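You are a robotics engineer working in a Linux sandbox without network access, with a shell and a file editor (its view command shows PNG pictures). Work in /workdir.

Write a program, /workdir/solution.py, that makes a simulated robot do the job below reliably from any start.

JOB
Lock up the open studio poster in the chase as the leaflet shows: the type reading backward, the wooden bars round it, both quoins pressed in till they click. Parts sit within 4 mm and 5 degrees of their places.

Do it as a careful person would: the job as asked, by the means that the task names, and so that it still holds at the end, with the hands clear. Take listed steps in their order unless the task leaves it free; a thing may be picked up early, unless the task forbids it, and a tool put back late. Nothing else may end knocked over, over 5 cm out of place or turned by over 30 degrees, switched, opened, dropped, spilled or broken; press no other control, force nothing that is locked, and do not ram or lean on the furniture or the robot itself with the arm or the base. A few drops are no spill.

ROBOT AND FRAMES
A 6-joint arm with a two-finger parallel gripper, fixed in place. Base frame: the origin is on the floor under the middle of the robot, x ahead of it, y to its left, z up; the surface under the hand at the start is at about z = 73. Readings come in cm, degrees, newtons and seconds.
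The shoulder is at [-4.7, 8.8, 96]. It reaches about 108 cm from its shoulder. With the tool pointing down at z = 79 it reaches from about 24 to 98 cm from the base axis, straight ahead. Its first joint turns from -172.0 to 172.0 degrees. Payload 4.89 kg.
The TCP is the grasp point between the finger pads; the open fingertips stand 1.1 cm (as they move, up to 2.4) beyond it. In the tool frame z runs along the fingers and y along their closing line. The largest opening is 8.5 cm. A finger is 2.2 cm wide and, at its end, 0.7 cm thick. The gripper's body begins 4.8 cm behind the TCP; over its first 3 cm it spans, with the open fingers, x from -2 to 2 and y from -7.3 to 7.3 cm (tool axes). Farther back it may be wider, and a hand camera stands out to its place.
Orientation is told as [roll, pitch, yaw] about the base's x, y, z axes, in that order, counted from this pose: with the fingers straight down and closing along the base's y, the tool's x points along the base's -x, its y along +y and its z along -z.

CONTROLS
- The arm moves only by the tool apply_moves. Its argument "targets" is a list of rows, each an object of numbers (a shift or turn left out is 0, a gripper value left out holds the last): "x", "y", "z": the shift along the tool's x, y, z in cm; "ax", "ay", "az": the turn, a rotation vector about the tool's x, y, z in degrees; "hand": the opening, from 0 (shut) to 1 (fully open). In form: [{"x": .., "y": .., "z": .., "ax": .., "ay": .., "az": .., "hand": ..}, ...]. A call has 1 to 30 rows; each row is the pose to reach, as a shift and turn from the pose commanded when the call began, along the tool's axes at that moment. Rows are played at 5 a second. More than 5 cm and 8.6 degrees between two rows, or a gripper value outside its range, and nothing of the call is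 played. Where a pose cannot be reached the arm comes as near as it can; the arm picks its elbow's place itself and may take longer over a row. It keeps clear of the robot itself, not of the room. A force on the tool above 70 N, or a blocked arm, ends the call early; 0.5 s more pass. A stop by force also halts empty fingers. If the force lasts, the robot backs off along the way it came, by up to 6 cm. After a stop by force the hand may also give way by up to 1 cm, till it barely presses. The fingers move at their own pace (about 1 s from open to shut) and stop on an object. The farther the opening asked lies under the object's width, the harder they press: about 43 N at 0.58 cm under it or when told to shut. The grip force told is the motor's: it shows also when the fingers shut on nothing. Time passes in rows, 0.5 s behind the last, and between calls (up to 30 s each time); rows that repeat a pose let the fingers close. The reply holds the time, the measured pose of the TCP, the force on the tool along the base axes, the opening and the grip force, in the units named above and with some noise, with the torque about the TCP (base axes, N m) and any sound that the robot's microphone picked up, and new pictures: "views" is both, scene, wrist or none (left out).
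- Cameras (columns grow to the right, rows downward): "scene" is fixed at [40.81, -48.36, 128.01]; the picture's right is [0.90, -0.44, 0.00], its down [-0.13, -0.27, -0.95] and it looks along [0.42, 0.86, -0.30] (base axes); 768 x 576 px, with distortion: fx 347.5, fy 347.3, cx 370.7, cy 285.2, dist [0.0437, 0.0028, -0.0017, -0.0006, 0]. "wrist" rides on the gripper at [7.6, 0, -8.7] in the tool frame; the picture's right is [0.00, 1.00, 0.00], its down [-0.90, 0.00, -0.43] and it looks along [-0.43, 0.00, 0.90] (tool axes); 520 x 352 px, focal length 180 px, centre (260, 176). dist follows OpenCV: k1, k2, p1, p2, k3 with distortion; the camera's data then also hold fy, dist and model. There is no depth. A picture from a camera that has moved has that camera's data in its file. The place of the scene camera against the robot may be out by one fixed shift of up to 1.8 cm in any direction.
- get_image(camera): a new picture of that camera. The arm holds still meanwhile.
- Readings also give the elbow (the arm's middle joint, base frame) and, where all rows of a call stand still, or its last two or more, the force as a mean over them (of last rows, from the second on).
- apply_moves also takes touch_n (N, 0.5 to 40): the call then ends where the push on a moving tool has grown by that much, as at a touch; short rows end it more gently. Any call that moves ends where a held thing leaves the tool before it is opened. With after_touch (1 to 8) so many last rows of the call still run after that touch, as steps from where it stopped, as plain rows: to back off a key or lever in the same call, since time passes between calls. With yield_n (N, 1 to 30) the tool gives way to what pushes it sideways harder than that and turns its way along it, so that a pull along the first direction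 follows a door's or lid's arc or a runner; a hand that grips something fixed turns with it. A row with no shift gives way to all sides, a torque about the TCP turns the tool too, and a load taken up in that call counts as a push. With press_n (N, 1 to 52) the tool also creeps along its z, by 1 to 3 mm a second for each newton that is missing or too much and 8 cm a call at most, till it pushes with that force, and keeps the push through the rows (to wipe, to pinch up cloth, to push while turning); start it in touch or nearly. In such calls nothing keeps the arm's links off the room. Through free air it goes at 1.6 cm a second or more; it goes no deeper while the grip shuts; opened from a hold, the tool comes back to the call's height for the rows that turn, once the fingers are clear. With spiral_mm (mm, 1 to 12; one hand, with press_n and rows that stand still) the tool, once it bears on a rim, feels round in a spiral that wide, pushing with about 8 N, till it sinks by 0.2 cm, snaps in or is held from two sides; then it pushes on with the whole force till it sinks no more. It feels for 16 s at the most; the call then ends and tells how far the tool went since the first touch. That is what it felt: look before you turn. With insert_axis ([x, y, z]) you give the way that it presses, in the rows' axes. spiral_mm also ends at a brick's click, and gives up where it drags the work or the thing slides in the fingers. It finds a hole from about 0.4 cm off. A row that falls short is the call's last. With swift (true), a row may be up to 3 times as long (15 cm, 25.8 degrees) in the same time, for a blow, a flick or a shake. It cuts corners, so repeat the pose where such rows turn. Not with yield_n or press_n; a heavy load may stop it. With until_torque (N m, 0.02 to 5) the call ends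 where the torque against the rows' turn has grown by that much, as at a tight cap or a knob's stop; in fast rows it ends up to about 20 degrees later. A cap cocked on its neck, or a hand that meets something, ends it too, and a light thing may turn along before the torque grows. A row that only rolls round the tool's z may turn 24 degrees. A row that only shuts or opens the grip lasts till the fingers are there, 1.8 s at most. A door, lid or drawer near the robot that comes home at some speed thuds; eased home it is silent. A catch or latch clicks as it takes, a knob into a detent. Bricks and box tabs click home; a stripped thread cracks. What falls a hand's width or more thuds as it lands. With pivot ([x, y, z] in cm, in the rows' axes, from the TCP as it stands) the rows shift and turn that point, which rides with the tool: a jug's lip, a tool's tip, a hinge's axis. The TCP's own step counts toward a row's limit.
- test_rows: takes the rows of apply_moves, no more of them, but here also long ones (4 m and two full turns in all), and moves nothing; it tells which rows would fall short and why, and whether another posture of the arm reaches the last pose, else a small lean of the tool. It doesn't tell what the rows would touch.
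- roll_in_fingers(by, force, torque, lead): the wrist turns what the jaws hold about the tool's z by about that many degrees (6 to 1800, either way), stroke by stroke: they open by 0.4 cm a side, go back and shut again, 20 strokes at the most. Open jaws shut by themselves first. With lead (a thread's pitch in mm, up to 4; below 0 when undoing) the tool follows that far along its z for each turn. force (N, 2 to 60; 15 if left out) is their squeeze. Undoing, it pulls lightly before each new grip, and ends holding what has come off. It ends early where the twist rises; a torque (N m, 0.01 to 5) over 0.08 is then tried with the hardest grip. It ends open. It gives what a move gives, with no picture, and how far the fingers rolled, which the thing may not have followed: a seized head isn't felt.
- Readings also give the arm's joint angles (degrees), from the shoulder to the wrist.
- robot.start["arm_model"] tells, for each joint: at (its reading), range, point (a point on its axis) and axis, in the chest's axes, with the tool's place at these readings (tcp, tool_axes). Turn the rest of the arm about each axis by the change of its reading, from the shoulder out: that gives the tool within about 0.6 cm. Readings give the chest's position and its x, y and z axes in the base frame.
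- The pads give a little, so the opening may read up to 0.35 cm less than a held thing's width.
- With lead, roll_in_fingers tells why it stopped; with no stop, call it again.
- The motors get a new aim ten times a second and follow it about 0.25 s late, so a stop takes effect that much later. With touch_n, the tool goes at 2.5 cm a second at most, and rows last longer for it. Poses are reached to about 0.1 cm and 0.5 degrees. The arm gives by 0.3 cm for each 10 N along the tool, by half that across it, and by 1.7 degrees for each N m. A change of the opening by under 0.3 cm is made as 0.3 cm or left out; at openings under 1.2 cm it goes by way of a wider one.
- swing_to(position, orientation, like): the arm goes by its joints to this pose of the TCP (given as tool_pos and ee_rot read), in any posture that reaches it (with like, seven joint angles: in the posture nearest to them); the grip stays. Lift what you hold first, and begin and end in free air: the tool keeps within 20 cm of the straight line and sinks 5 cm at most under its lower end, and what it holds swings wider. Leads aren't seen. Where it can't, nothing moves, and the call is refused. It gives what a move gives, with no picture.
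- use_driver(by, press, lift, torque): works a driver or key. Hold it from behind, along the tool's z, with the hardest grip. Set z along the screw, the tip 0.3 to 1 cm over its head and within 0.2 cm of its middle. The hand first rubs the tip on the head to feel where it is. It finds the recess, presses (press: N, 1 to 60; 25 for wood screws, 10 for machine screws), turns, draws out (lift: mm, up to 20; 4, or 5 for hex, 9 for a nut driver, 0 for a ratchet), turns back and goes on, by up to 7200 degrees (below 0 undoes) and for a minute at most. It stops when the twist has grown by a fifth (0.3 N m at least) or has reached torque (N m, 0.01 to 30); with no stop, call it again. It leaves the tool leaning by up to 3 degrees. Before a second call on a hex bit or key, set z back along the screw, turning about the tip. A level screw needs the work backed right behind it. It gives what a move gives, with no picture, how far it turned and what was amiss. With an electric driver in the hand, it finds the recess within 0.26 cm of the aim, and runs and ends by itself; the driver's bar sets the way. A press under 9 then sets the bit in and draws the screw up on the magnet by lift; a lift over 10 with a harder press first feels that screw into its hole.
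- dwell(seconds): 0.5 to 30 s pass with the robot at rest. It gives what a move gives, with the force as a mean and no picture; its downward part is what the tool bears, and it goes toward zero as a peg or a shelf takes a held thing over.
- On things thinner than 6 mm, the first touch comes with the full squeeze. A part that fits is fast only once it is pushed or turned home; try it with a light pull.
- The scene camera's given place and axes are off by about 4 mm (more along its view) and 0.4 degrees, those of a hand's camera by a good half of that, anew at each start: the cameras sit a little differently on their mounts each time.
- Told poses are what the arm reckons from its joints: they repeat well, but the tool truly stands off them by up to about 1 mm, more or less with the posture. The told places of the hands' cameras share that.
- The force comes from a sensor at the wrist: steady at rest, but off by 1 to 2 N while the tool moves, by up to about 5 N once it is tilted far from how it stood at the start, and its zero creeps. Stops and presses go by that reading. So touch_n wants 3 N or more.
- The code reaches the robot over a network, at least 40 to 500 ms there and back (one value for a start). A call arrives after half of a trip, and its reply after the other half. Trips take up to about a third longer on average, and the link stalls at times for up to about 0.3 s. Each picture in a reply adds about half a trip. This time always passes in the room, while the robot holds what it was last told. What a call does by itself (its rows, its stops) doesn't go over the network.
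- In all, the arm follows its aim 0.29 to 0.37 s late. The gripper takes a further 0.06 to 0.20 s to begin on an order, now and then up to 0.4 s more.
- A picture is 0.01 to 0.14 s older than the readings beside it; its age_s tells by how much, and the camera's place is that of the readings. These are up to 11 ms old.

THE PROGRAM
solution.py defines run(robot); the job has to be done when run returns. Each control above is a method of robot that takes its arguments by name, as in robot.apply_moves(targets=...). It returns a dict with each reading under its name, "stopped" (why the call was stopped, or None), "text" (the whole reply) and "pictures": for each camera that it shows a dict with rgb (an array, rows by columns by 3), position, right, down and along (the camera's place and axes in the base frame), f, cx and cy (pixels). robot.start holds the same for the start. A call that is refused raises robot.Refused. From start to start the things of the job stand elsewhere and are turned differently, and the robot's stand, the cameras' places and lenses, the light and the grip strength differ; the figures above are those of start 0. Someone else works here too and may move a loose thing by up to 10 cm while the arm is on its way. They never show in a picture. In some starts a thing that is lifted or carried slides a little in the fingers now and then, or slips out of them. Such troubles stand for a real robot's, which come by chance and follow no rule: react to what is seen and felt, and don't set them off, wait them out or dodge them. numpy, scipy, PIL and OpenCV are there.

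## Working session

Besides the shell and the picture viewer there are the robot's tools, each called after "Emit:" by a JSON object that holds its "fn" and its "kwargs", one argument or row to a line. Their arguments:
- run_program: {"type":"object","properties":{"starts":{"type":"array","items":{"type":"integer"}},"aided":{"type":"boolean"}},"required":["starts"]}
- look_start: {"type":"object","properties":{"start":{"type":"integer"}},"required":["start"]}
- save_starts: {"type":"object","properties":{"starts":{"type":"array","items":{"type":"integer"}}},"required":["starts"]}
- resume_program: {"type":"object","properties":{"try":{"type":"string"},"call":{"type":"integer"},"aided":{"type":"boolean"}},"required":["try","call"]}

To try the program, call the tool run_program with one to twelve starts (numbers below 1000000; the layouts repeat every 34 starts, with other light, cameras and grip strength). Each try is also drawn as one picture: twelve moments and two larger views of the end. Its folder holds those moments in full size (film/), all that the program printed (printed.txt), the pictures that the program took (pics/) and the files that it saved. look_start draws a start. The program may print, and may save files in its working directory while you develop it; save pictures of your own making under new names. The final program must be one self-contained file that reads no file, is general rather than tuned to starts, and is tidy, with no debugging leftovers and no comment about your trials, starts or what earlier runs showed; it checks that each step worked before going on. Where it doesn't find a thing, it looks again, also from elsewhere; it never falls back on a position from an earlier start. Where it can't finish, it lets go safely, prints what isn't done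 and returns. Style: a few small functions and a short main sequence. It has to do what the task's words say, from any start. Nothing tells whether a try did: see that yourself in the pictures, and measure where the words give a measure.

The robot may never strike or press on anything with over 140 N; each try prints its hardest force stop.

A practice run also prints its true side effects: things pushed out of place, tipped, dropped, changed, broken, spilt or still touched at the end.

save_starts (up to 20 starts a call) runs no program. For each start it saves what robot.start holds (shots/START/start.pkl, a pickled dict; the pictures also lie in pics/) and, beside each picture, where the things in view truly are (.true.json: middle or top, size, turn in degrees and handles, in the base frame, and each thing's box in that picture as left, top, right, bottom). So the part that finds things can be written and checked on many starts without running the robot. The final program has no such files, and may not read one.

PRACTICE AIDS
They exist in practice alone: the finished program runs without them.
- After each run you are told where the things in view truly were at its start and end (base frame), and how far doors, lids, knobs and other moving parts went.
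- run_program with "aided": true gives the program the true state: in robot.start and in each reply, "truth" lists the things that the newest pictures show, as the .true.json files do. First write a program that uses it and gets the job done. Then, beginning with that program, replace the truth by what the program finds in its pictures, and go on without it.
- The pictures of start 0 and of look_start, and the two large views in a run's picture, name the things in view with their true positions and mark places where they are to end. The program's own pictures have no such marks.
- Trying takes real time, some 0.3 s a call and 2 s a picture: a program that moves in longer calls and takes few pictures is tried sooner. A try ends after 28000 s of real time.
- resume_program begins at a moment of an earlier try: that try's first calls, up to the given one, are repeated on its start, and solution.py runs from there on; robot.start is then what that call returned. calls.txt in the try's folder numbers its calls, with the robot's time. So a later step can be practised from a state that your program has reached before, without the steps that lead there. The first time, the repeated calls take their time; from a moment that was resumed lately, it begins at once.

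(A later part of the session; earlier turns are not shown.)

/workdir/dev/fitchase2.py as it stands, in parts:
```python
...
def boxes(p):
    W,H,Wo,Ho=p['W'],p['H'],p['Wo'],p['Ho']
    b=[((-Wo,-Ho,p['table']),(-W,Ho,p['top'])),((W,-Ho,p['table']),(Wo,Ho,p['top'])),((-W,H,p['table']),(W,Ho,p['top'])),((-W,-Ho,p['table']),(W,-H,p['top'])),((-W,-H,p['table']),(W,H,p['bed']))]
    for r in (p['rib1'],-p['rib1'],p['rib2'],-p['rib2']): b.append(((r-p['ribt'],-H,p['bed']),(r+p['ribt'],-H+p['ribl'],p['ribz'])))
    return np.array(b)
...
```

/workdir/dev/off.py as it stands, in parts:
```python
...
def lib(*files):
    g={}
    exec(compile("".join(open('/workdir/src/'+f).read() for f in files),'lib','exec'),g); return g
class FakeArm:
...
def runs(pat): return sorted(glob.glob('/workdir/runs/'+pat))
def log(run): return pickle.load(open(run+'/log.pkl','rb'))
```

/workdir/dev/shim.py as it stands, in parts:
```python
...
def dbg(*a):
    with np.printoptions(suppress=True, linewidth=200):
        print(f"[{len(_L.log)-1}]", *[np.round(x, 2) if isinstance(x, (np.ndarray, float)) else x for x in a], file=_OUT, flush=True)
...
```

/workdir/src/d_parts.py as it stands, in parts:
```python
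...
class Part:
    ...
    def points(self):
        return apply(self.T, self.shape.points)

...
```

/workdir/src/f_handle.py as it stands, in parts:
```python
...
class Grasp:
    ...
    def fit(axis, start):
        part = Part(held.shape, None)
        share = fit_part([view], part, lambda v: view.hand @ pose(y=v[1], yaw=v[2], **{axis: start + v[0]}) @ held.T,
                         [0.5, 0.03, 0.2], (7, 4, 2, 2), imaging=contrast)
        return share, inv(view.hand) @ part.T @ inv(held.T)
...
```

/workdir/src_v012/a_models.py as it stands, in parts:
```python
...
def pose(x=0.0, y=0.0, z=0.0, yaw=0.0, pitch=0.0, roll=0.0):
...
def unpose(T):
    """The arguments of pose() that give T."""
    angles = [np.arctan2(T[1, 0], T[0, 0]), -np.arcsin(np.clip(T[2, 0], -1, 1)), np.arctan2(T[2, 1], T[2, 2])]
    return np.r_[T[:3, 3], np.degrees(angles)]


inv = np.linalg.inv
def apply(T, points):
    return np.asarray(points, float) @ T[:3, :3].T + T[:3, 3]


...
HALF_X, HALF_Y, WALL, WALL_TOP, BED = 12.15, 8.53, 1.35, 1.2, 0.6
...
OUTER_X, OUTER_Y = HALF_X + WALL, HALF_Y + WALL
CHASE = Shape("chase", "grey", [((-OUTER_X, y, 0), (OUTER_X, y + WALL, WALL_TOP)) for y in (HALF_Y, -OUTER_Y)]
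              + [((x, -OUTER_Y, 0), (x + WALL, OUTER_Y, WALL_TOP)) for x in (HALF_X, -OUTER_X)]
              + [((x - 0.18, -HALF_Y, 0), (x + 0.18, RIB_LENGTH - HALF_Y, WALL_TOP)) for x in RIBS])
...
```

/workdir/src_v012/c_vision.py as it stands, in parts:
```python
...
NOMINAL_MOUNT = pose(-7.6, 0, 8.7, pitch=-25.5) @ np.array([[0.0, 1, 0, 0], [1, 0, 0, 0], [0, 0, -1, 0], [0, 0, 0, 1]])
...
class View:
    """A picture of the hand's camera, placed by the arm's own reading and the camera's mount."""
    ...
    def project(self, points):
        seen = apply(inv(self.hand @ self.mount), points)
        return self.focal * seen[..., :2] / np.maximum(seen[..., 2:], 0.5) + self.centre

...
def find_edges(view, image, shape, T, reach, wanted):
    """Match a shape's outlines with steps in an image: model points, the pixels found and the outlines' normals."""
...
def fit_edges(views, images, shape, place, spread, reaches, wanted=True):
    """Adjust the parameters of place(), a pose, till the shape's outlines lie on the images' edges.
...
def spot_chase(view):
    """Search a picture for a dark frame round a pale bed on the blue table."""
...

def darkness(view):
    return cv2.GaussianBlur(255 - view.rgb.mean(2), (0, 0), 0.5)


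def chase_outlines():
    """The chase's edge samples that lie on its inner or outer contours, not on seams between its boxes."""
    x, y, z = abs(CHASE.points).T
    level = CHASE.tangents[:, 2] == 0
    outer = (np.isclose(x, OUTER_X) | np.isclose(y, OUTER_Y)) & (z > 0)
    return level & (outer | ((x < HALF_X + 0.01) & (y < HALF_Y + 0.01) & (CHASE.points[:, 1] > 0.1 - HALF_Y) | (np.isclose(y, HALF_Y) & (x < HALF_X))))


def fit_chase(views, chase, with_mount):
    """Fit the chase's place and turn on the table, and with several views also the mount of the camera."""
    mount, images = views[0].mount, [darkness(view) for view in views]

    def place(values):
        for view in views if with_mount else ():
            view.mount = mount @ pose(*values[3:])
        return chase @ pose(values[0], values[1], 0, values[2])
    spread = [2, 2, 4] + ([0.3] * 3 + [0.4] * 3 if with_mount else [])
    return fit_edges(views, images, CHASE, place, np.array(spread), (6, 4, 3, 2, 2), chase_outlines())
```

```bash
cd /workdir/dev && cat > ch.py <<'E'
from off import *
from PIL import Image
globals().update(lib('a_models.py','b_arm.py','c_vision.py','d_parts.py')); G=globals()
np.set_printoptions(suppress=True,precision=2,linewidth=200)
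ims=[]
for run in runs(sys.argv[1]):
    try: L=log(run)
    except Exception: continue
    if 'wrist' not in L[1][2].get('pictures',{}) : continue
    for i in (1,2):
        if 'wrist' not in L[i][2].get('pictures',{}): break
        v=View(FakeArm(G,L[i][2]),NOMINAL_MOUNT)
        c,score=spot_chase(v); c2,share=fit_chase([v],c,False)
        print(run[-12:],i,unpose(c)[:4],round(float(score),2),unpose(c2)[:4],round(share,2))
        if len(sys.argv)>2:
            k=3; im=cv2.resize(v.rgb,None,fx=k,fy=k,interpolation=cv2.INTER_CUBIC).clip(0,255).astype(np.uint8)
            for T,col in((c,(255,0,0)),(c2,(0,255,0))):
                for p in v.project(apply(T,CHASE.points[chase_outlines()])): cv2.circle(im,tuple(((p+.5)*k-.5).round().astype(int)),1,col,-1)
            ims.append(im[:700])
if ims: Image.fromarray(np.vstack(ims)).save('/tmp/m.png')
E
python ch.py '01[0-9]_start*'; python ch.py '015_start6' 1
```

```text
s/010_start0 1 [ 57.46  35.21  73.6  -44.9 ] 0.82 [ 57.    35.16  73.6  -44.88] 0.82
s/011_start1 1 [ 46.62  52.39  73.6  -43.3 ] 0.83 [ 46.14  52.28  73.6  -44.98] 0.69
/012_start11 1 [ 60.14  45.88  73.6  -43.1 ] 0.79 [ 60.15  45.58  73.6  -45.15] 0.72
s/012_start2 1 [ 43.29  49.56  73.6  -44.5 ] 0.79 [ 43.15  49.18  73.6  -45.07] 0.6
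s/012_start3 1 [ 50.08  49.59  73.6  -46.2 ] 0.82 [ 49.93  49.41  73.6  -44.53] 0.66
s/012_start4 1 [ 57.    48.98  73.6  -45.1 ] 0.82 [ 56.91  49.08  73.6  -45.11] 0.79
s/012_start5 1 [ 52.62  45.46  73.6  -46.5 ] 0.64 [ 53.05  45.58  73.6  -45.05] 0.71
/013_start11 1 [ 60.14  45.85  73.6  -43.2 ] 0.79 [ 60.12  45.54  73.6  -45.19] 0.71
s/013_start3 1 [ 50.08  49.59  73.6  -46.2 ] 0.82 [ 49.93  49.41  73.6  -44.53] 0.66
s/013_start4 1 [ 57.    48.98  73.6  -45.1 ] 0.82 [ 56.91  49.08  73.6  -45.11] 0.79
s/013_start5 1 [ 52.62  45.46  73.6  -46.5 ] 0.64 [ 53.05  45.58  73.6  -45.05] 0.71
/014_start11 1 [ 60.15  45.83  73.6  -43.4 ] 0.79 [ 60.16  45.57  73.6  -45.16] 0.73
s/014_start3 1 [ 50.07  49.63  73.6  -46.5 ] 0.82 [ 49.9   49.41  73.6  -44.64] 0.68
s/014_start4 1 [ 57.    48.98  73.6  -45.1 ] 0.82 [ 56.91  49.08  73.6  -45.11] 0.79
s/014_start5 1 [ 52.62  45.46  73.6  -46.5 ] 0.64 [ 53.05  45.58  73.6  -45.05] 0.71
/015_start10 1 [ 50.5   49.57  73.6  -45.1 ] 0.82 [ 49.9   49.31  73.6  -44.86] 0.8
s/015_start5 1 [ 52.62  45.46  73.6  -46.5 ] 0.64 [ 53.05  45.58  73.6  -45.05] 0.71
s/015_start6 1 [ 50.29  49.64  73.6  -43.2 ] 0.82 [ 50.17  49.74  73.6  -42.43] 0.28
s/015_start6 2 [ 50.34  49.45  73.6  -47.3 ] 0.77 [ 49.5   50.03  73.6  -44.96] 0.5
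s/015_start7 1 [ 53.78  45.65  73.6  -46.7 ] 0.79 [ 53.5   45.75  73.6  -44.98] 0.83
s/015_start8 1 [ 60.42  46.09  73.6  -46.5 ] 0.8 [ 60.49  46.01  73.6  -45.21] 0.83
s/015_start9 1 [ 60.7   45.12  73.6  -44.1 ] 0.81 [ 60.4   45.33  73.6  -45.09] 0.85
s/015_start6 1 [ 50.29  49.64  73.6  -43.2 ] 0.82 [ 50.17  49.74  73.6  -42.43] 0.28
s/015_start6 2 [ 50.34  49.45  73.6  -47.3 ] 0.77 [ 49.5   50.03  73.6  -44.96] 0.5
```

View /tmp/m.png

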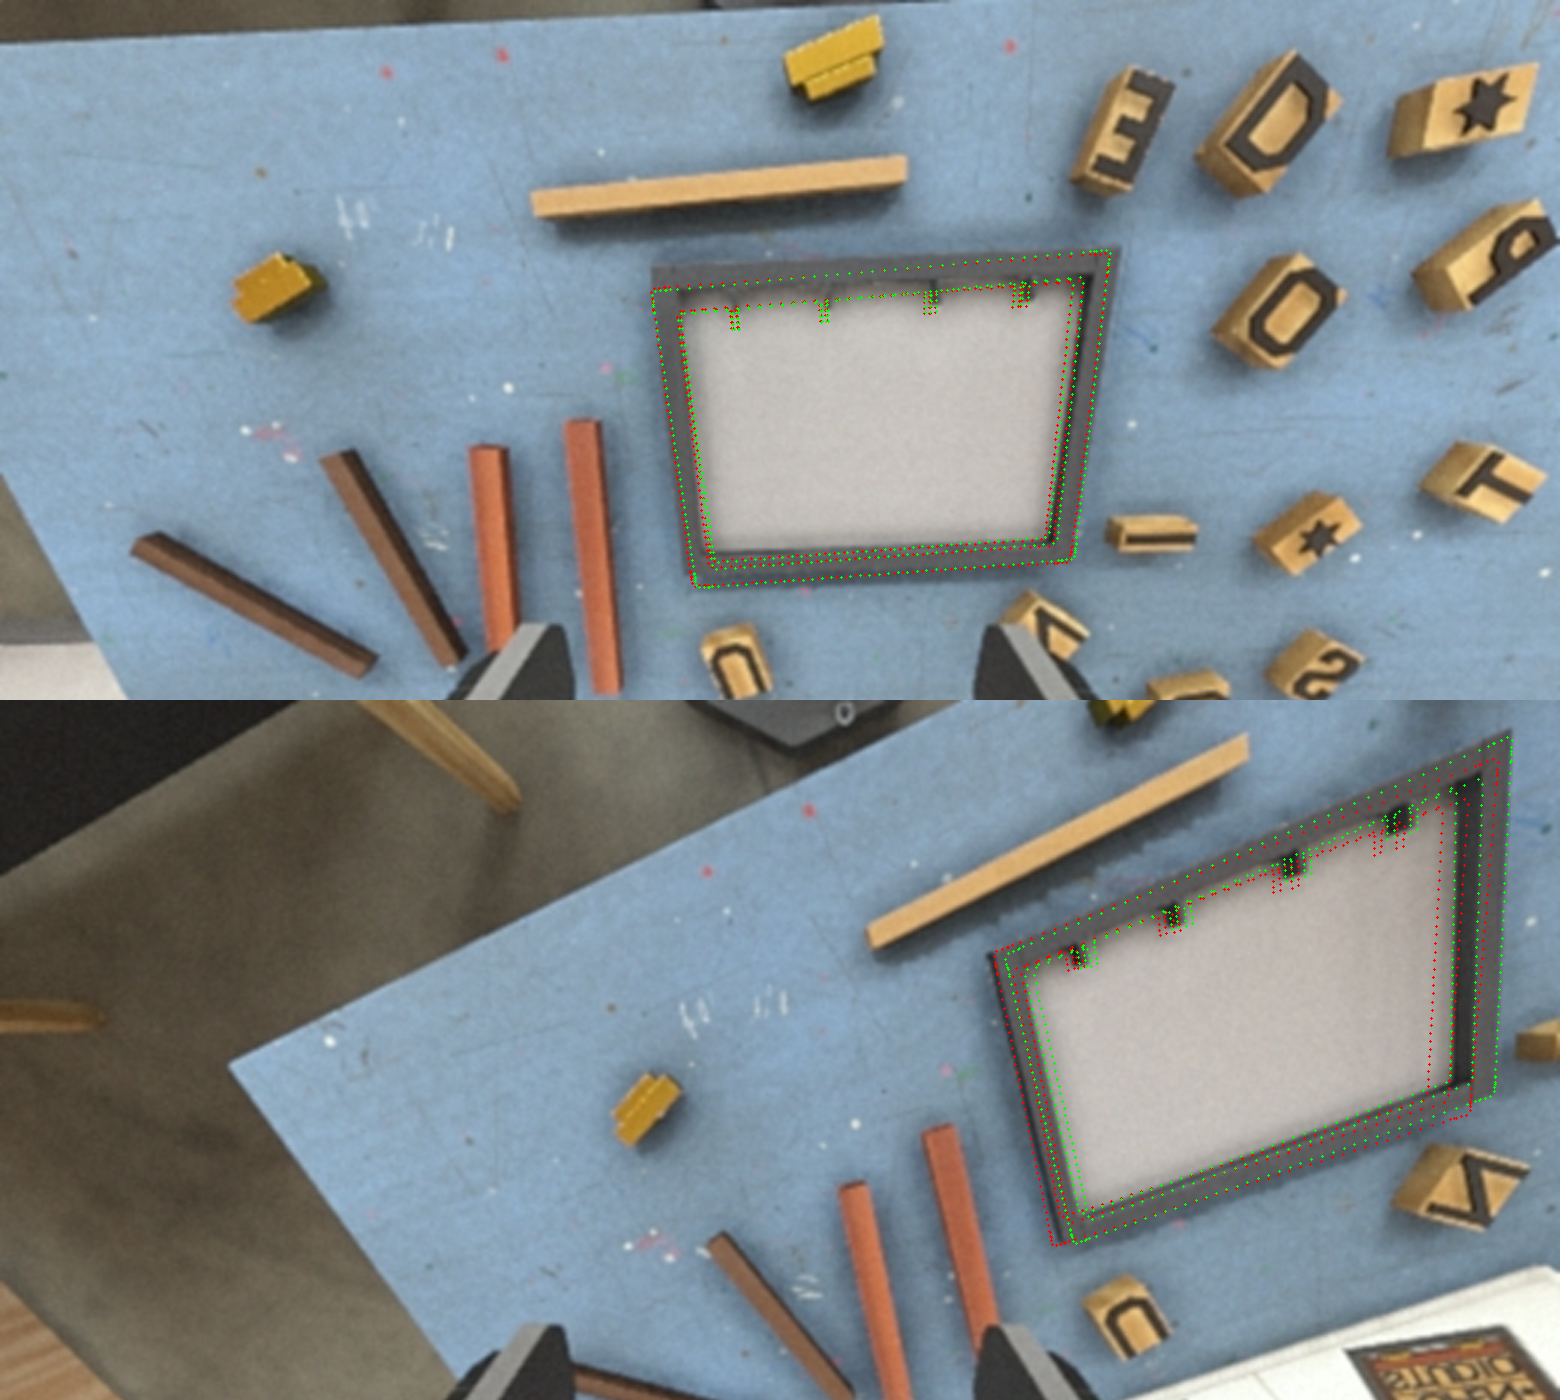

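```bash
cd /workdir/dev && cat > ch2.py <<'E'
from off import *
from multiprocessing import Pool
globals().update(lib('a_models.py','b_arm.py','c_vision.py','d_parts.py')); G=globals()
np.set_printoptions(suppress=True,precision=2,linewidth=200)
def fitc(views, chase, with_mount, reaches):
    mount, images = views[0].mount, [darkness(view) for view in views]
    def place(values):
        for view in views if with_mount else ():
            view.mount = mount @ pose(*values[3:])
        return chase @ pose(values[0], values[1], 0, values[2])
    spread = [2, 2, 4] + ([0.3] * 3 + [0.4] * 3 if with_mount else [])
    return fit_edges(views, images, CHASE, place, np.array(spread), reaches, chase_outlines())
def job(run):
    L=log(run); idx=[i for i in range(1,15) if 'wrist' in L[i][2].get('pictures',{})]
    n=14 if run.endswith('t6') else 13
    idx=list(range(n-7,n+1))
    line=[l for l in open(run+'/dbg.txt') if '] chase [' in l][0]; c0=np.array(line.split('[')[2].split(']')[0].split(),float)
    if n==14: c0[:2]=49.86,49.14
    out=[run[-11:]]
    rng=np.random.default_rng(0); P=[pose(*rng.uniform(-1.3,1.3,2),0,rng.uniform(-3,3)) for _ in range(6)]
    for reaches in ((6,4,3,2,2),(16,12,8,6,4,3,2,2)):
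        r=[]
        for p in P:
            views=[View(FakeArm(G,L[i][2]),NOMINAL_MOUNT) for i in idx]
            c,s=fitc(views,pose(*c0)@p,True,reaches); r.append(round(s,2))
        out.append(r)
    out.append(unpose(c)[:4])
    for reaches in ((6,4,3,2,2),(12,8,6,4,3,2,2)):
        r=[]
        for p in P:
            c,s=fitc([View(FakeArm(G,L[1][2]),NOMINAL_MOUNT)],pose(*c0)@p,False,reaches); r.append(round(s,2))
        out.append(r)
    return out
for o in Pool(6).map(job,runs('01[45]_start*')+runs('012_start2')+runs('011_start1')+runs('010_start0')): print(*[np.array(x) if isinstance(x,list) else x for x in o])
E
nproc; OMP_NUM_THREADS=1 python ch2.py
```

```text
2
014_start11 [0.69 0.39 0.47 0.33 0.2  0.48] [0.68 0.47 0.47 0.47 0.69 0.47] [ 61.05  46.2   73.58 -45.13] [0.73 0.8  0.8  0.8  0.73 0.8 ] [0.73 0.73 0.73 0.8  0.73 0.73]
/014_start3 [0.66 0.3  0.48 0.39 0.33 0.48] [0.66 0.48 0.48 0.48 0.66 0.47] [ 50.5   49.76  73.57 -45.2 ] [0.69 0.61 0.69 0.61 0.69 0.62] [0.69 0.69 0.69 0.69 0.69 0.69]
/014_start4 [0.68 0.34 0.5  0.48 0.24 0.38] [0.68 0.49 0.48 0.48 0.68 0.49] [ 57.61  49.78  73.57 -45.14] [0.79 0.77 0.77 0.78 0.65 0.77] [0.79 0.77 0.79 0.78 0.79 0.77]
/014_start5 [0.63 0.37 0.45 0.4  0.21 0.36] [0.63 0.46 0.45 0.46 0.63 0.47] [ 54.31  46.51  73.59 -44.87] [0.71 0.57 0.57 0.58 0.71 0.57] [0.71 0.57 0.56 0.57 0.71 0.56]
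015_start10 [0.73 0.33 0.51 0.34 0.28 0.4 ] [0.73 0.51 0.51 0.51 0.73 0.51] [ 50.47  49.77  73.55 -45.15] [0.8  0.64 0.8  0.64 0.51 0.65] [0.8 0.8 0.8 0.8 0.8 0.8]
/015_start5 [0.65 0.36 0.45 0.41 0.2  0.37] [0.65 0.46 0.44 0.45 0.65 0.45] [ 54.3   46.49  73.59 -44.96] [0.71 0.56 0.57 0.58 0.71 0.57] [0.71 0.57 0.56 0.56 0.71 0.57]
/015_start6 [0.68 0.35 0.39 0.45 0.26 0.38] [0.68 0.51 0.51 0.51 0.68 0.51] [ 50.42  49.83  73.64 -45.  ] [0.43 0.35 0.43 0.29 0.32 0.35] [0.43 0.43 0.43 0.43 0.43 0.43]
/015_start7 [0.71 0.32 0.55 0.3  0.19 0.4 ] [0.71 0.51 0.71 0.51 0.72 0.51] [ 54.01  46.13  73.55 -45.06] [0.84 0.84 0.84 0.84 0.57 0.84] [0.84 0.84 0.84 0.84 0.84 0.84]
/015_start8 [0.71 0.31 0.71 0.25 0.17 0.5 ] [0.71 0.49 0.5  0.49 0.71 0.49] [ 61.09  46.24  73.61 -45.1 ] [0.83 0.83 0.83 0.83 0.63 0.83] [0.83 0.83 0.83 0.83 0.83 0.83]
/015_start9 [0.74 0.22 0.51 0.36 0.21 0.42] [0.74 0.49 0.49 0.49 0.74 0.49] [ 61.04  46.15  73.58 -44.95] [0.86 0.85 0.86 0.86 0.86 0.84] [0.86 0.86 0.86 0.86 0.86 0.86]
/012_start2 [0.72 0.29 0.73 0.42 0.31 0.41] [0.72 0.52 0.52 0.52 0.72 0.52] [ 43.5   49.74  73.61 -45.11] [0.55 0.27 0.56 0.51 0.56 0.51] [0.56 0.51 0.56 0.51 0.56 0.5 ]
/011_start1 [0.71 0.33 0.46 0.36 0.27 0.4 ] [0.71 0.45 0.45 0.45 0.71 0.45] [ 46.92  53.31  73.63 -44.96] [0.75 0.47 0.59 0.6  0.75 0.59] [0.75 0.75 0.75 0.75 0.75 0.75]
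/010_start0 [0.7  0.29 0.49 0.51 0.41 0.39] [0.71 0.5  0.5  0.5  0.71 0.5 ] [ 57.55  35.63  73.69 -45.25] [0.78 0.68 0.67 0.68 0.78 0.67] [0.78 0.67 0.68 0.69 0.78 0.67]
```

```bash
cd /workdir && python - <<'E'
import re
p='src/c_vision.py'; s=open(p).read()
i=s.index('def fit_chase(')
s=s[:i]+'''def fit_chase(views, rough):
    """Fit the chase's place and turn on the table, and with several views also the mount of the camera.

    Returns the share of its outline that was found, its pose and the mount.
    """
    images, fits = [darkness(view) for view in views], []
    spread = np.array([2, 2, 4] + [0.3, 0.3, 0.3, 0.4, 0.4, 0.4] * (len(views) > 1))
    for start in (rough @ pose(x, y) for x, y in ((0, 0), (0, -0.9), (0, 0.9), (-0.9, -0.4), (0.9, -0.4))):
        def place(values):
            for view in views:
                view.mount = NOMINAL_MOUNT @ pose(*values[3:])
            return start @ pose(values[0], values[1], 0, values[2])
        chase, share = fit_edges(views, images, CHASE, place, spread, (12, 8, 6, 4, 3, 2, 2), chase_outlines())
        fits.append((share, chase, views[0].mount))
    return max(fits, key=lambda fit: fit[0])
'''
open(p,'w').write(s)
E
cd dev && cat > ch2.py <<'E'
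from off import *
from multiprocessing import Pool
import time
globals().update(lib('a_models.py','b_arm.py','c_vision.py','d_parts.py')); G=globals()
np.set_printoptions(suppress=True,precision=2,linewidth=200)
def job(run):
    L=log(run)
    n=14 if run.endswith('t6') else 13
    idx=list(range(n-7,n+1))
    line=[l for l in open(run+'/dbg.txt') if '] chase [' in l][0]; c0=np.array(line.split('[')[2].split(']')[0].split(),float)
    if n==14: c0[:2]=49.86,49.14
    out=[run[-11:]]
    rng=np.random.default_rng(0); P=[pose(*rng.uniform(-1.3,1.3,2),0,rng.uniform(-3,3)) for _ in range(4)]
    r=[];t=time.process_time()
    for p in P:
        views=[View(FakeArm(G,L[i][2]),NOMINAL_MOUNT) for i in idx]
        s,c,m=fit_chase(views,pose(*c0)@p); r.append(round(s,2))
    out+= [r,unpose(c)[:4],round((time.process_time()-t)/4,1)]
    v=View(FakeArm(G,L[1][2]),NOMINAL_MOUNT); s,c,m=fit_chase([v],spot_chase(v)[0]); out+=[round(s,2),unpose(c)[:4]]
    return out
for o in Pool(2).map(job,runs('01[45]_start*')+runs('012_start2')+runs('011_start1')+runs('010_start0')): print(*[np.array(x) if isinstance(x,list) else x for x in o])
E
OMP_NUM_THREADS=1 python ch2.py
```

```text
014_start11 [0.68 0.68 0.69 0.68] [ 60.45  45.62  73.58 -45.06] 1.3 0.73 [ 60.16  45.57  73.6  -45.16]
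/014_start3 [0.66 0.66 0.66 0.66] [ 49.87  49.15  73.57 -45.02] 1.3 0.68 [ 49.9   49.41  73.6  -44.64]
/014_start4 [0.68 0.68 0.68 0.68] [ 56.98  49.16  73.57 -45.08] 1.3 0.79 [ 56.91  49.08  73.6  -45.11]
/014_start5 [0.63 0.46 0.63 0.47] [ 54.31  46.51  73.59 -44.86] 1.4 0.71 [ 53.05  45.58  73.6  -45.05]
015_start10 [0.73 0.73 0.73 0.73] [ 49.82  49.14  73.55 -45.01] 1.4 0.8 [ 49.9   49.31  73.6  -44.87]
/015_start5 [0.65 0.46 0.65 0.47] [ 53.94  46.09  73.59 -45.97] 1.4 0.71 [ 53.05  45.58  73.6  -45.05]
/015_start6 [0.68 0.51 0.68 0.51] [ 50.42  49.83  73.64 -44.98] 1.4 0.43 [ 50.12  49.19  73.6  -45.25]
/015_start7 [0.72 0.71 0.71 0.72] [ 53.39  45.53  73.55 -45.06] 1.3 0.83 [ 53.5   45.75  73.6  -44.98]
/015_start8 [0.71 0.71 0.72 0.71] [ 60.47  45.63  73.61 -45.01] 1.4 0.83 [ 60.49  46.01  73.6  -45.21]
/015_start9 [0.74 0.74 0.74 0.74] [ 60.44  45.56  73.58 -45.05] 1.3 0.85 [ 60.4   45.33  73.6  -45.09]
/012_start2 [0.72 0.72 0.72 0.72] [ 42.88  49.13  73.61 -45.05] 1.2 0.6 [ 43.15  49.18  73.6  -45.07]
/011_start1 [0.71 0.46 0.71 0.47] [ 46.95  53.34  73.63 -44.99] 1.4 0.7 [ 46.14  52.28  73.6  -44.98]
/010_start0 [0.71 0.7  0.71 0.7 ] [ 56.95  35.05  73.69 -45.07] 1.3 0.82 [ 57.    35.16  73.6  -44.88]
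```

```bash
cd /workdir/dev && cat > ch3.py <<'E'
from off import *
globals().update(lib('a_models.py','b_arm.py','c_vision.py','d_parts.py')); G=globals()
np.set_printoptions(suppress=True,precision=2,linewidth=200)
L=log('../runs/015_start6'); views=[View(FakeArm(G,L[i][2]),NOMINAL_MOUNT) for i in range(7,15)]
c=pose(49.86,49.14,73.64,-45)
for dy in (0,.9,-.9):
  T=c@pose(y=dy)
  for reach in (12,6):
    P=[];D=[]
    for v in views:
        pts,found,normal,n=find_edges(v,darkness(v),CHASE,T,reach,chase_outlines())
        miss=((v.project(apply(T,pts))-found)*normal).sum(1); P.append(pts);D.append(miss)
    P=np.vstack(P);D=np.concatenate(D)
    print(dy,reach,{y:(int((m:=np.isclose(P[:,1],y)).sum()),np.percentile(D[m],[20,50,80]).round(1).tolist()) for y in (-OUTER_Y,-HALF_Y,HALF_Y,OUTER_Y)})
E
python ch3.py
```

```text
0 12 {-9.879999999999999: (172, [-2.2, 8.3, 10.1]), -8.53: (191, [-6.1, -3.8, 2.0]), 8.53: (210, [1.8, 3.1, 3.7]), 9.879999999999999: (192, [-8.2, 7.7, 10.0])}
0 6 {-9.879999999999999: (81, [-3.4, -2.8, -2.2]), -8.53: (178, [-4.5, -2.8, 2.0]), 8.53: (194, [1.8, 2.9, 3.3]), 9.879999999999999: (64, [-3.8, -3.2, -2.8])}
0.9 12 {-9.879999999999999: (210, [-2.5, 0.9, 1.7]), -8.53: (201, [1.9, 3.8, 5.5]), 8.53: (205, [-5.9, -4.1, -3.2]), 9.879999999999999: (218, [-3.4, -2.0, -0.2])}
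0.9 6 {-9.879999999999999: (213, [-2.5, 1.0, 1.8]), -8.53: (203, [0.9, 2.3, 3.7]), 8.53: (200, [-4.9, -3.3, -0.9]), 9.879999999999999: (216, [-3.1, -1.9, -0.7])}
-0.9 12 {-9.879999999999999: (99, [4.3, 7.5, 8.8]), -8.53: (163, [-8.7, -6.1, -3.7]), 8.53: (189, [8.7, 10.0, 10.8]), 9.879999999999999: (218, [-0.7, 1.7, 3.5])}
-0.9 6 {-9.879999999999999: (43, [2.8, 4.0, 5.3]), -8.53: (107, [-5.4, -4.1, -3.3]), 8.53: (143, [3.3, 4.2, 5.2]), 9.879999999999999: (211, [1.0, 2.0, 3.6])}
```

```bash
cd /workdir && python - <<'E'
p='src/c_vision.py'; s=open(p).read()
i=s.index('def chase_outlines(')
s=s[:i]+'''def chase_outlines():
    """Which of the chase's edge samples lie round its bed, and which round its outside, leaving out the seams between its boxes."""
    (x, y, z), level = abs(CHASE.points).T, CHASE.tangents[:, 2] == 0
    ribs_and_ends = (x < HALF_X + 0.01) & (y < HALF_Y + 0.01) & (CHASE.points[:, 1] > 0.1 - HALF_Y)
    return level & (ribs_and_ends | np.isclose(y, HALF_Y) & (x < HALF_X)), level & (np.isclose(x, OUTER_X) | np.isclose(y, OUTER_Y)) & (z > 0)


def fit_chase(views, chase):
    """Fit the chase's place and turn on the table, and with several views also the mount of the camera.

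    Returns the share of its outline that was found, its pose and the mount.
    """
    images, mount, (inner, outer) = [darkness(view) for view in views], NOMINAL_MOUNT, chase_outlines()
    spread = np.array([2, 2, 4] + [0.3, 0.3, 0.3, 0.4, 0.4, 0.4] * (len(views) > 1))

    def place(values):
        for view in views:
            view.mount = mount @ pose(*values[3:])
        return chase @ pose(values[0], values[1], 0, values[2])
    for reaches, wanted in (((20, 14, 8, 4), inner), ((3, 2, 2), inner | outer)):
        chase, share = fit_edges(views, images, CHASE, place, spread, reaches, wanted)
        mount = views[0].mount
    return share, chase, mount
'''
open(p,'w').write(s)
E
cd dev; sed -i 's/uniform(-1.3,1.3,2),0,rng.uniform(-3,3)) for _ in range(4)/uniform(-1.6,1.6,2),0,rng.uniform(-4,4)) for _ in range(8)/; s#t)/4,1)\]#t)/8,1),unpose(inv(NOMINAL_MOUNT)@m)]#' ch2.py; OMP_NUM_THREADS=1 python ch2.py
```

```text
014_start11 [0.33 0.32 0.32 0.37 0.68 0.37 0.33 0.32] [ 60.76  45.9   73.58 -45.25] 0.3 [ 0.13  0.86 -0.59  0.24 -1.07  1.48] 0.73 [ 60.16  45.57  73.6  -45.17]
/014_start3 [0.66 0.36 0.36 0.36 0.66 0.36 0.66 0.37] [ 50.14  49.39  73.57 -45.93] 0.3 [ 0.55  0.79 -0.69  0.57 -1.85  1.76] 0.61 [ 50.63  50.15  73.6  -44.79]
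/014_start4 [0.37 0.37 0.37 0.37 0.68 0.37 0.37 0.36] [ 57.23  49.39  73.57 -46.01] 0.3 [ 0.49  1.02 -0.54  0.36 -1.36  1.95] 0.78 [ 56.91  49.08  73.6  -45.1 ]
/014_start5 [0.31 0.46 0.46 0.46 0.63 0.45 0.33 0.31] [ 53.71  45.9   73.59 -45.46] 0.3 [ 0.38  1.14 -0.14 -0.12 -1.46  2.01] 0.57 [ 53.74  46.27  73.6  -45.07]
015_start10 [0.73 0.39 0.51 0.51 0.73 0.51 0.73 0.39] [ 50.35  49.57  73.55 -44.91] 0.3 [ 0.21  0.17 -0.17 -0.18 -0.75  0.72] 0.64 [ 50.7   50.11  73.6  -44.77]
/015_start5 [0.32 0.45 0.45 0.46 0.65 0.45 0.32 0.29] [ 53.75  45.93  73.59 -45.65] 0.3 [ 0.35  1.14 -0.14  0.13 -1.55  2.03] 0.57 [ 53.74  46.27  73.6  -45.07]
/015_start6 [0.68 0.41 0.4  0.41 0.68 0.41 0.68 0.41] [ 50.02  49.45  73.64 -45.62] 0.3 [ 0.56  0.68  0.39  0.02 -1.18  1.82] 0.42 [ 50.13  49.19  73.6  -45.22]
/015_start7 [0.72 0.72 0.72 0.72 0.72 0.72 0.72 0.72] [ 53.39  45.53  73.55 -45.06] 0.2 [-0.03 -0.06 -0.14  0.01 -0.11  0.1 ] 0.83 [ 53.5   45.75  73.6  -44.98]
/015_start8 [0.71 0.52 0.51 0.52 0.71 0.52 0.71 0.51] [ 60.98  46.14  73.61 -44.62] 0.3 [-0.31 -0.22 -0.23 -0.43  0.23 -0.09] 0.83 [ 60.49  46.    73.6  -45.21]
/015_start9 [0.74 0.74 0.74 0.74 0.74 0.74 0.74 0.74] [ 60.44  45.56  73.58 -45.05] 0.2 [ 0.18  0.19 -0.06  0.05 -0.08 -0.08] 0.85 [ 60.4   45.33  73.6  -45.1 ]
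/012_start2 [0.72 0.72 0.72 0.72 0.72 0.73 0.72 0.72] [ 42.88  49.13  73.61 -45.04] 0.3 [ 0.17  0.09 -0.38 -0.15  0.02  0.03] 0.6 [ 43.15  49.18  73.6  -45.07]
/011_start1 [0.71 0.36 0.37 0.37 0.71 0.37 0.71 0.37] [ 46.58  52.96  73.63 -46.39] 0.3 [ 0.42  1.12  0.14  0.61 -1.05  1.82] 0.5 [ 46.93  53.07  73.6  -44.95]
/010_start0 [0.7  0.71 0.71 0.71 0.71 0.7  0.7  0.7 ] [ 56.95  35.05  73.69 -45.07] 0.2 [ 0.05  0.06 -0.19  0.05 -0.09 -0.05] 0.82 [ 57.    35.16  73.6  -44.88]
```

```bash
cd /workdir/dev && cat > ch3.py <<'E'
from off import *
globals().update(lib('a_models.py','b_arm.py','c_vision.py','d_parts.py')); G=globals()
np.set_printoptions(suppress=True,precision=2,linewidth=200)
L=log('../runs/014_start3'); views=[View(FakeArm(G,L[1][2]),NOMINAL_MOUNT)]
c=pose(49.87,49.15,73.6,-45); inner,outer=chase_outlines()
T=spot_chase(views[0])[0]
for reach in (20,14,8,4):
    print(unpose(inv(c)@T))
    v=views[0]
    pts,found,normal,n=find_edges(v,darkness(v),CHASE,T,reach,inner)
    D=((v.project(apply(T,pts))-found)*normal).sum(1); P=pts
    print(reach,{y:(int((m:=np.isclose(P[:,1],y)).sum()),np.percentile(D[m],[20,50,80]).round(1).tolist() if m.any() else 0) for y in (-HALF_Y,HALF_Y)})
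    T0=T; T,s=fit_edges(views,[darkness(v)],CHASE,lambda v:T0@pose(v[0],v[1],0,v[2]),np.array([2,2,4]),(reach,),inner)
print(unpose(inv(c)@T))
E
python ch3.py
```

```text
[-0.19  0.48  0.   -1.5  -0.    0.  ]
20 {-8.53: (33, [-5.3, -4.0, -2.3]), 8.53: (30, [-2.3, -1.6, -0.9])}
[-0.14  0.82  0.    0.13 -0.    0.  ]
14 {-8.53: (33, [-2.7, -2.0, -1.3]), 8.53: (34, [-3.4, -3.3, -3.2])}
[-0.17  0.86  0.    0.47 -0.    0.  ]
8 {-8.53: (33, [-2.5, -1.6, -1.0]), 8.53: (36, [-3.7, -3.4, -3.2])}
[-0.18  0.97  0.    0.46 -0.    0.  ]
4 {-8.53: (33, [-1.3, -0.9, -0.3]), 8.53: (24, [-3.7, -3.6, -3.5])}
[-0.18  1.07  0.    0.45 -0.    0.  ]
```

```bash
cd /workdir/dev && cat > ch4.py <<'E'
from off import *
from PIL import Image
globals().update(lib('a_models.py','b_arm.py','c_vision.py','d_parts.py')); G=globals()
np.set_printoptions(suppress=True,precision=2,linewidth=200)
L=log('../runs/014_start3'); ims=[]
c=pose(49.87,49.15,73.57,-45); inner,outer=chase_outlines(); M=NOMINAL_MOUNT@pose(0.05,-.08,-.26,.09,-.35,-.1)
for i,(x0,y0) in ((1,(170,50)),(9,(0,0))):
    v=View(FakeArm(G,L[i][2]),M)
    pts,found,normal,n=find_edges(v,darkness(v),CHASE,c,12,inner|outer)
    k=5; im=cv2.resize(v.rgb,None,fx=k,fy=k,interpolation=cv2.INTER_CUBIC).clip(0,255).astype(np.uint8)
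    f=lambda p:tuple(((p+.5)*k-.5).round().astype(int))
    for a,b in zip(v.project(apply(c,pts)),found): cv2.circle(im,f(a),2,(0,255,0),-1); cv2.line(im,f(a),f(b),(255,0,255))
    ims.append(im[y0*k:y0*k+700,x0*k:x0*k+1300])
Image.fromarray(np.vstack(ims)).save('/tmp/m.png')
E
python ch4.py
```

```text
(no output)
```

View /tmp/m.png

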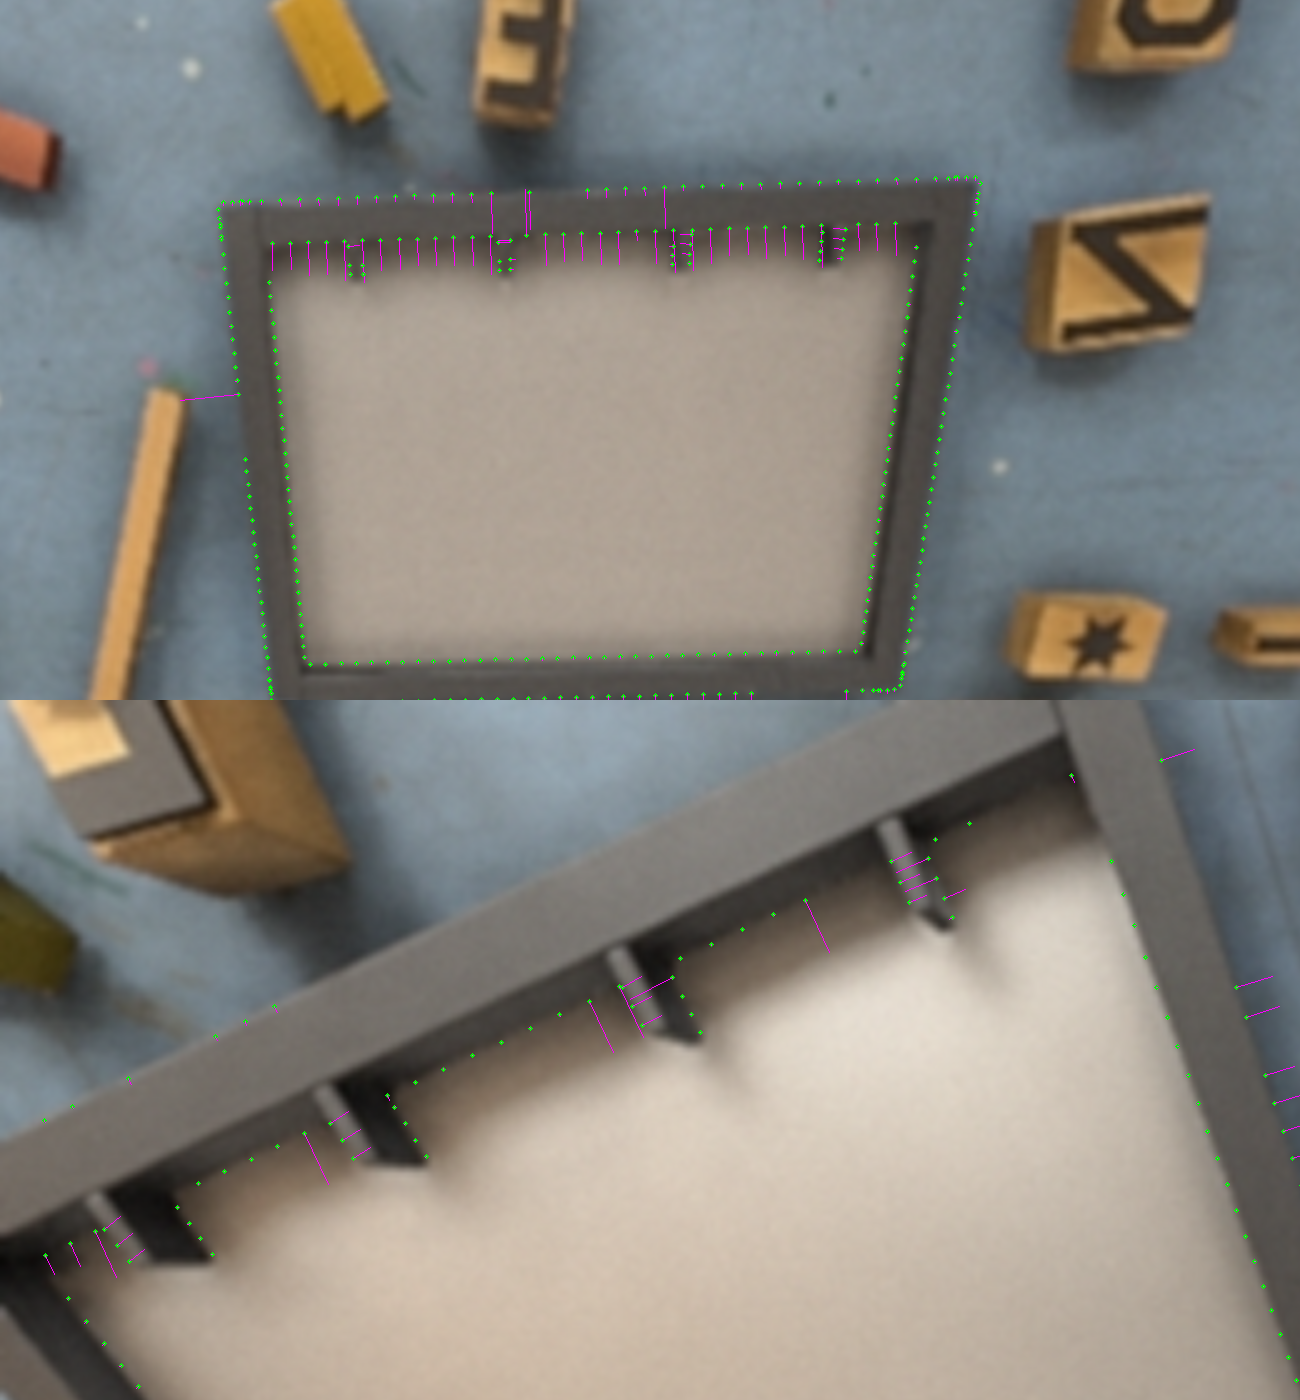

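```bash
cd /workdir && python - <<'E'
p='src/c_vision.py'; s=open(p).read()
i=s.index('def darkness(')
s=s[:i]+'''def darkness(view):
    return cv2.GaussianBlur(-130 * np.log(view.rgb.mean(2) + 20), (0, 0), 0.5)


def chase_outlines():
    """The chase's edge samples that lie on its inner or outer contours, not on seams between its boxes."""
    (x, y, z), level = abs(CHASE.points).T, CHASE.tangents[:, 2] == 0
    ribs_and_ends = (x < HALF_X + 0.01) & (y < HALF_Y + 0.01) & (CHASE.points[:, 1] > 0.1 - HALF_Y)
    outer = (np.isclose(x, OUTER_X) | np.isclose(y, OUTER_Y)) & (z > 0)
    return level & (outer | ribs_and_ends | np.isclose(y, HALF_Y) & (x < HALF_X))


def fit_chase(views, rough):
    """Fit the chase's place and turn on the table, and with several views also the mount of the camera.

    Shadows of the walls make false fits, so the places round the best fit are tried as well.
    Returns the share of the outline that was found, the chase's pose and the mount.
    """
    images = [darkness(view) for view in views]
    spread = np.array([2, 2, 4] + [0.3, 0.3, 0.3, 0.4, 0.4, 0.4] * (len(views) > 1))

    def fit(start):
        def place(values):
            for view in views:
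                view.mount = NOMINAL_MOUNT @ pose(*values[3:])
            return start @ pose(values[0], values[1], 0, values[2])
        chase, share = fit_edges(views, images, CHASE, place, spread, (8, 6, 4, 3, 2, 2), chase_outlines())
        return share, chase, views[0].mount
    best = fit(rough)
    for _ in range(2):
        best = max([best] + [fit(best[1] @ pose(x, y)) for x, y in ((0, -1), (0, 1), (-1, 0), (1, 0))], key=lambda result: result[0])
    return best
'''
open(p,'w').write(s)
E
cd dev; OMP_NUM_THREADS=1 python ch2.py
```

```text
014_start11 [0.69 0.69 0.69 0.69 0.69 0.69 0.69 0.69] [ 60.45  45.62  73.58 -45.07] 1.9 [-0.12  0.04 -0.14  0.04 -0.14 -0.35] 0.75 [ 60.19  45.6   73.6  -45.2 ]
/014_start3 [0.63 0.62 0.63 0.63 0.62 0.63 0.63 0.62] [ 49.87  49.15  73.57 -45.01] 1.9 [ 0.05 -0.13 -0.27  0.08 -0.34 -0.21] 0.65 [ 49.9   49.43  73.6  -44.64]
/014_start4 [0.64 0.64 0.64 0.64 0.64 0.64 0.64 0.64] [ 56.98  49.16  73.57 -45.08] 1.9 [ 0.03  0.05 -0.15  0.02 -0.03 -0.18] 0.81 [ 56.94  49.1   73.6  -45.06]
/014_start5 [0.59 0.59 0.59 0.59 0.59 0.59 0.59 0.59] [ 53.42  45.62  73.59 -45.01] 1.9 [-0.08  0.18  0.29 -0.19 -0.17 -0.11] 0.72 [ 53.08  45.59  73.6  -45.07]
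015_start10 [0.72 0.72 0.72 0.72 0.72 0.72 0.72 0.72] [ 49.82  49.15  73.55 -45.01] 1.9 [ 0.11 -0.16  0.07  0.02 -0.3  -0.05] 0.81 [ 49.91  49.32  73.6  -44.87]
/015_start5 [0.62 0.61 0.61 0.62 0.61 0.61 0.61 0.61] [ 53.43  45.61  73.59 -45.07] 1.9 [-0.08  0.21  0.3  -0.18 -0.19 -0.04] 0.72 [ 53.08  45.59  73.6  -45.07]
/015_start6 [0.66 0.66 0.66 0.66 0.66 0.66 0.66 0.66] [ 49.81  49.22  73.64 -45.01] 2.0 [ 0.13 -0.2   0.76 -0.18 -0.02 -0.19] 0.43 [ 50.13  49.19  73.6  -45.22]
/015_start7 [0.73 0.73 0.73 0.73 0.72 0.73 0.73 0.73] [ 53.4   45.54  73.55 -45.07] 1.9 [-0.03 -0.07 -0.14  0.02 -0.1   0.06] 0.84 [ 53.51  45.76  73.6  -44.99]
/015_start8 [0.71 0.71 0.71 0.71 0.71 0.71 0.71 0.71] [ 60.48  45.63  73.61 -45.02] 2.0 [-0.26 -0.26 -0.26 -0.05 -0.01 -0.2 ] 0.84 [ 60.5   46.01  73.6  -45.22]
/015_start9 [0.73 0.73 0.73 0.73 0.73 0.73 0.73 0.74] [ 60.44  45.56  73.58 -45.04] 1.9 [ 0.18  0.16 -0.06  0.04 -0.07 -0.13] 0.85 [ 60.4   45.33  73.6  -45.1 ]
/012_start2 [0.72 0.72 0.72 0.72 0.72 0.72 0.72 0.73] [ 42.88  49.13  73.61 -45.05] 1.9 [ 0.17  0.08 -0.38 -0.15  0.03  0.  ] 0.65 [ 43.16  49.19  73.6  -45.07]
/011_start1 [0.68 0.68 0.68 0.68 0.68 0.68 0.68 0.68] [ 46.34  52.74  73.63 -44.96] 1.9 [ 0.12  0.19  0.41 -0.06 -0.05 -0.37] 0.71 [ 46.15  52.28  73.6  -44.97]
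/010_start0 [0.69 0.7  0.69 0.69 0.69 0.69 0.69 0.7 ] [ 56.95  35.05  73.69 -45.07] 1.9 [ 0.05  0.02 -0.19  0.05 -0.09 -0.12] 0.83 [ 57.01  35.17  73.6  -44.86]
```

```bash
cd /workdir && sed -i 's/-130 \* np.log(view.rgb.mean(2) + 20)/255 - view.rgb.mean(2)/' src/c_vision.py && cd dev && OMP_NUM_THREADS=1 python ch2.py
```

```text
014_start11 [0.69 0.69 0.69 0.68 0.68 0.69 0.69 0.69] [ 60.45  45.62  73.58 -45.06] 1.8 [-0.13  0.07 -0.14  0.05 -0.13 -0.28] 0.79 [ 60.85  46.26  73.6  -45.42]
/014_start3 [0.66 0.66 0.66 0.66 0.66 0.66 0.66 0.66] [ 49.87  49.15  73.57 -45.02] 1.8 [ 0.05 -0.08 -0.26  0.09 -0.35 -0.1 ] 0.68 [ 49.9   49.41  73.6  -44.64]
/014_start4 [0.68 0.68 0.68 0.68 0.68 0.68 0.68 0.68] [ 56.98  49.16  73.57 -45.08] 1.9 [ 0.02  0.1  -0.14  0.03 -0.01 -0.06] 0.79 [ 56.91  49.08  73.6  -45.11]
/014_start5 [0.63 0.63 0.63 0.63 0.63 0.63 0.63 0.63] [ 53.42  45.61  73.59 -45.  ] 1.9 [-0.08  0.24  0.3  -0.19 -0.17  0.02] 0.71 [ 53.05  45.58  73.6  -45.05]
015_start10 [0.73 0.73 0.73 0.73 0.73 0.73 0.73 0.73] [ 49.82  49.14  73.55 -45.01] 2.0 [ 0.1  -0.12  0.07  0.02 -0.29  0.01] 0.8 [ 49.9   49.31  73.6  -44.86]
/015_start5 [0.65 0.65 0.65 0.65 0.65 0.65 0.65 0.65] [ 53.43  45.61  73.59 -45.05] 2.0 [-0.08  0.26  0.3  -0.18 -0.19  0.07] 0.71 [ 53.05  45.58  73.6  -45.05]
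/015_start6 [0.68 0.68 0.68 0.68 0.68 0.68 0.68 0.68] [ 49.81  49.22  73.64 -44.98] 2.1 [ 0.13 -0.16  0.75 -0.19  0.   -0.11] 0.43 [ 50.12  49.18  73.6  -45.26]
/015_start7 [0.71 0.72 0.72 0.72 0.72 0.72 0.72 0.72] [ 53.39  45.53  73.55 -45.06] 2.1 [-0.03 -0.06 -0.14  0.01 -0.11  0.1 ] 0.83 [ 53.5   45.75  73.6  -44.98]
/015_start8 [0.72 0.71 0.72 0.71 0.71 0.71 0.71 0.71] [ 60.47  45.63  73.61 -45.02] 2.1 [-0.26 -0.24 -0.26 -0.04 -0.01 -0.14] 0.83 [ 60.49  46.01  73.6  -45.22]
/015_start9 [0.74 0.74 0.74 0.74 0.74 0.74 0.74 0.74] [ 60.44  45.56  73.58 -45.05] 2.1 [ 0.18  0.19 -0.06  0.05 -0.08 -0.08] 0.85 [ 60.4   45.33  73.6  -45.09]
/012_start2 [0.72 0.72 0.73 0.72 0.72 0.72 0.72 0.73] [ 42.88  49.13  73.61 -45.04] 2.0 [ 0.17  0.09 -0.38 -0.15  0.02  0.02] 0.6 [ 43.15  49.18  73.6  -45.07]
/011_start1 [0.71 0.71 0.71 0.71 0.71 0.71 0.71 0.71] [ 46.34  52.73  73.63 -44.97] 2.2 [ 0.11  0.22  0.41 -0.05 -0.03 -0.31] 0.7 [ 46.14  52.28  73.6  -44.98]
/010_start0 [0.71 0.71 0.71 0.71 0.71 0.71 0.71 0.71] [ 56.95  35.05  73.69 -45.07] 2.2 [ 0.05  0.06 -0.19  0.05 -0.09 -0.05] 0.82 [ 57.    35.16  73.6  -44.88]
```

```bash
cd /workdir && ls runs/015_start10 runs/015_start10/film; python -c "
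from PIL import Image
im=Image.open('runs/015_start10/film.png'); print(im.size)"; tail -5 runs/015_start10/printed.txt; grep -h "stopped in row" runs/*/dbg.txt | cut -c1-120
```

```text
runs/015_start10:
calls.txt
dbg.txt
film
film.png
log.pkl
pics
printed.txt
solution.py
state0.pkl
state1.pkl
state10.pkl
state2.pkl
state3.pkl
state4.pkl
state5.pkl
state6.pkl
state7.pkl
state8.pkl
state9.pkl

runs/015_start10/film:
00_0s.png
01_38s.png
02_64s.png
03_101s.png
04_145s.png
05_194s.png
06_273s.png
07_343s.png
08_476s.png
09_656s.png
10_729s.png
11_850s.png
(1280, 1000)
The forme is locked up.
cpu 25
[172] TROUBLE the letter U did not come up stopped in row 3: the held thing left the tool; the commanded pose is now the
[144] TROUBLE the arm was held up on its way stopped in row 10: the held thing left the tool; the commanded pose is now 
[388] TROUBLE the quoin does not go into its place stopped in row 7: the force on the tool changed by as much as was ask
[307] TROUBLE the side stick does not go into its place stopped in row 4: the force on the tool changed by as much as wa
[175] TROUBLE the letter D did not come up stopped in row 3: the held thing left the tool; the commande
[207] TROUBLE the letter U did not come up stopped in row 3: the held thing left the tool; the commande
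[446] TROUBLE the quoin did not come up stopped in row 3: the held thing left the tool; the commande
[178] TROUBLE the letter D did not come up stopped in row 3: the held thing left the tool; the commande
[461] TROUBLE the arm was held up on its way stopped in row 12: the held thing left the tool; the command
[221] TROUBLE the arm was held up on its way stopped in row 3: the held thing left the tool; the commande
[272] TROUBLE the arm was held up on its way stopped in row 4: the held thing left the tool; the commande
[196] TROUBLE the letter D did not come up stopped in row 3: the held thing left the tool; the commande
[49] TROUBLE the letter N did not come up stopped in row 3: the held thing left the tool; the commande
[189] TROUBLE the letter U did not come up stopped in row 3: the held thing left the tool; the commande
[233] TROUBLE the arm was held up on its way stopped in row 10: the held thing left the tool; the command
[337] TROUBLE the quoin did not come up stopped in row 3: the held thing left the tool; the commande
[333] TROUBLE the quoin did not come up stopped in row 3: the held thing left the tool; the commande
[344] TROUBLE the arm was held up on its way stopped in row 1: the held thing left the tool; the commande
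[95] TROUBLE the arm was held up on its way stopped in row 8: the held thing left the tool; the commande
```

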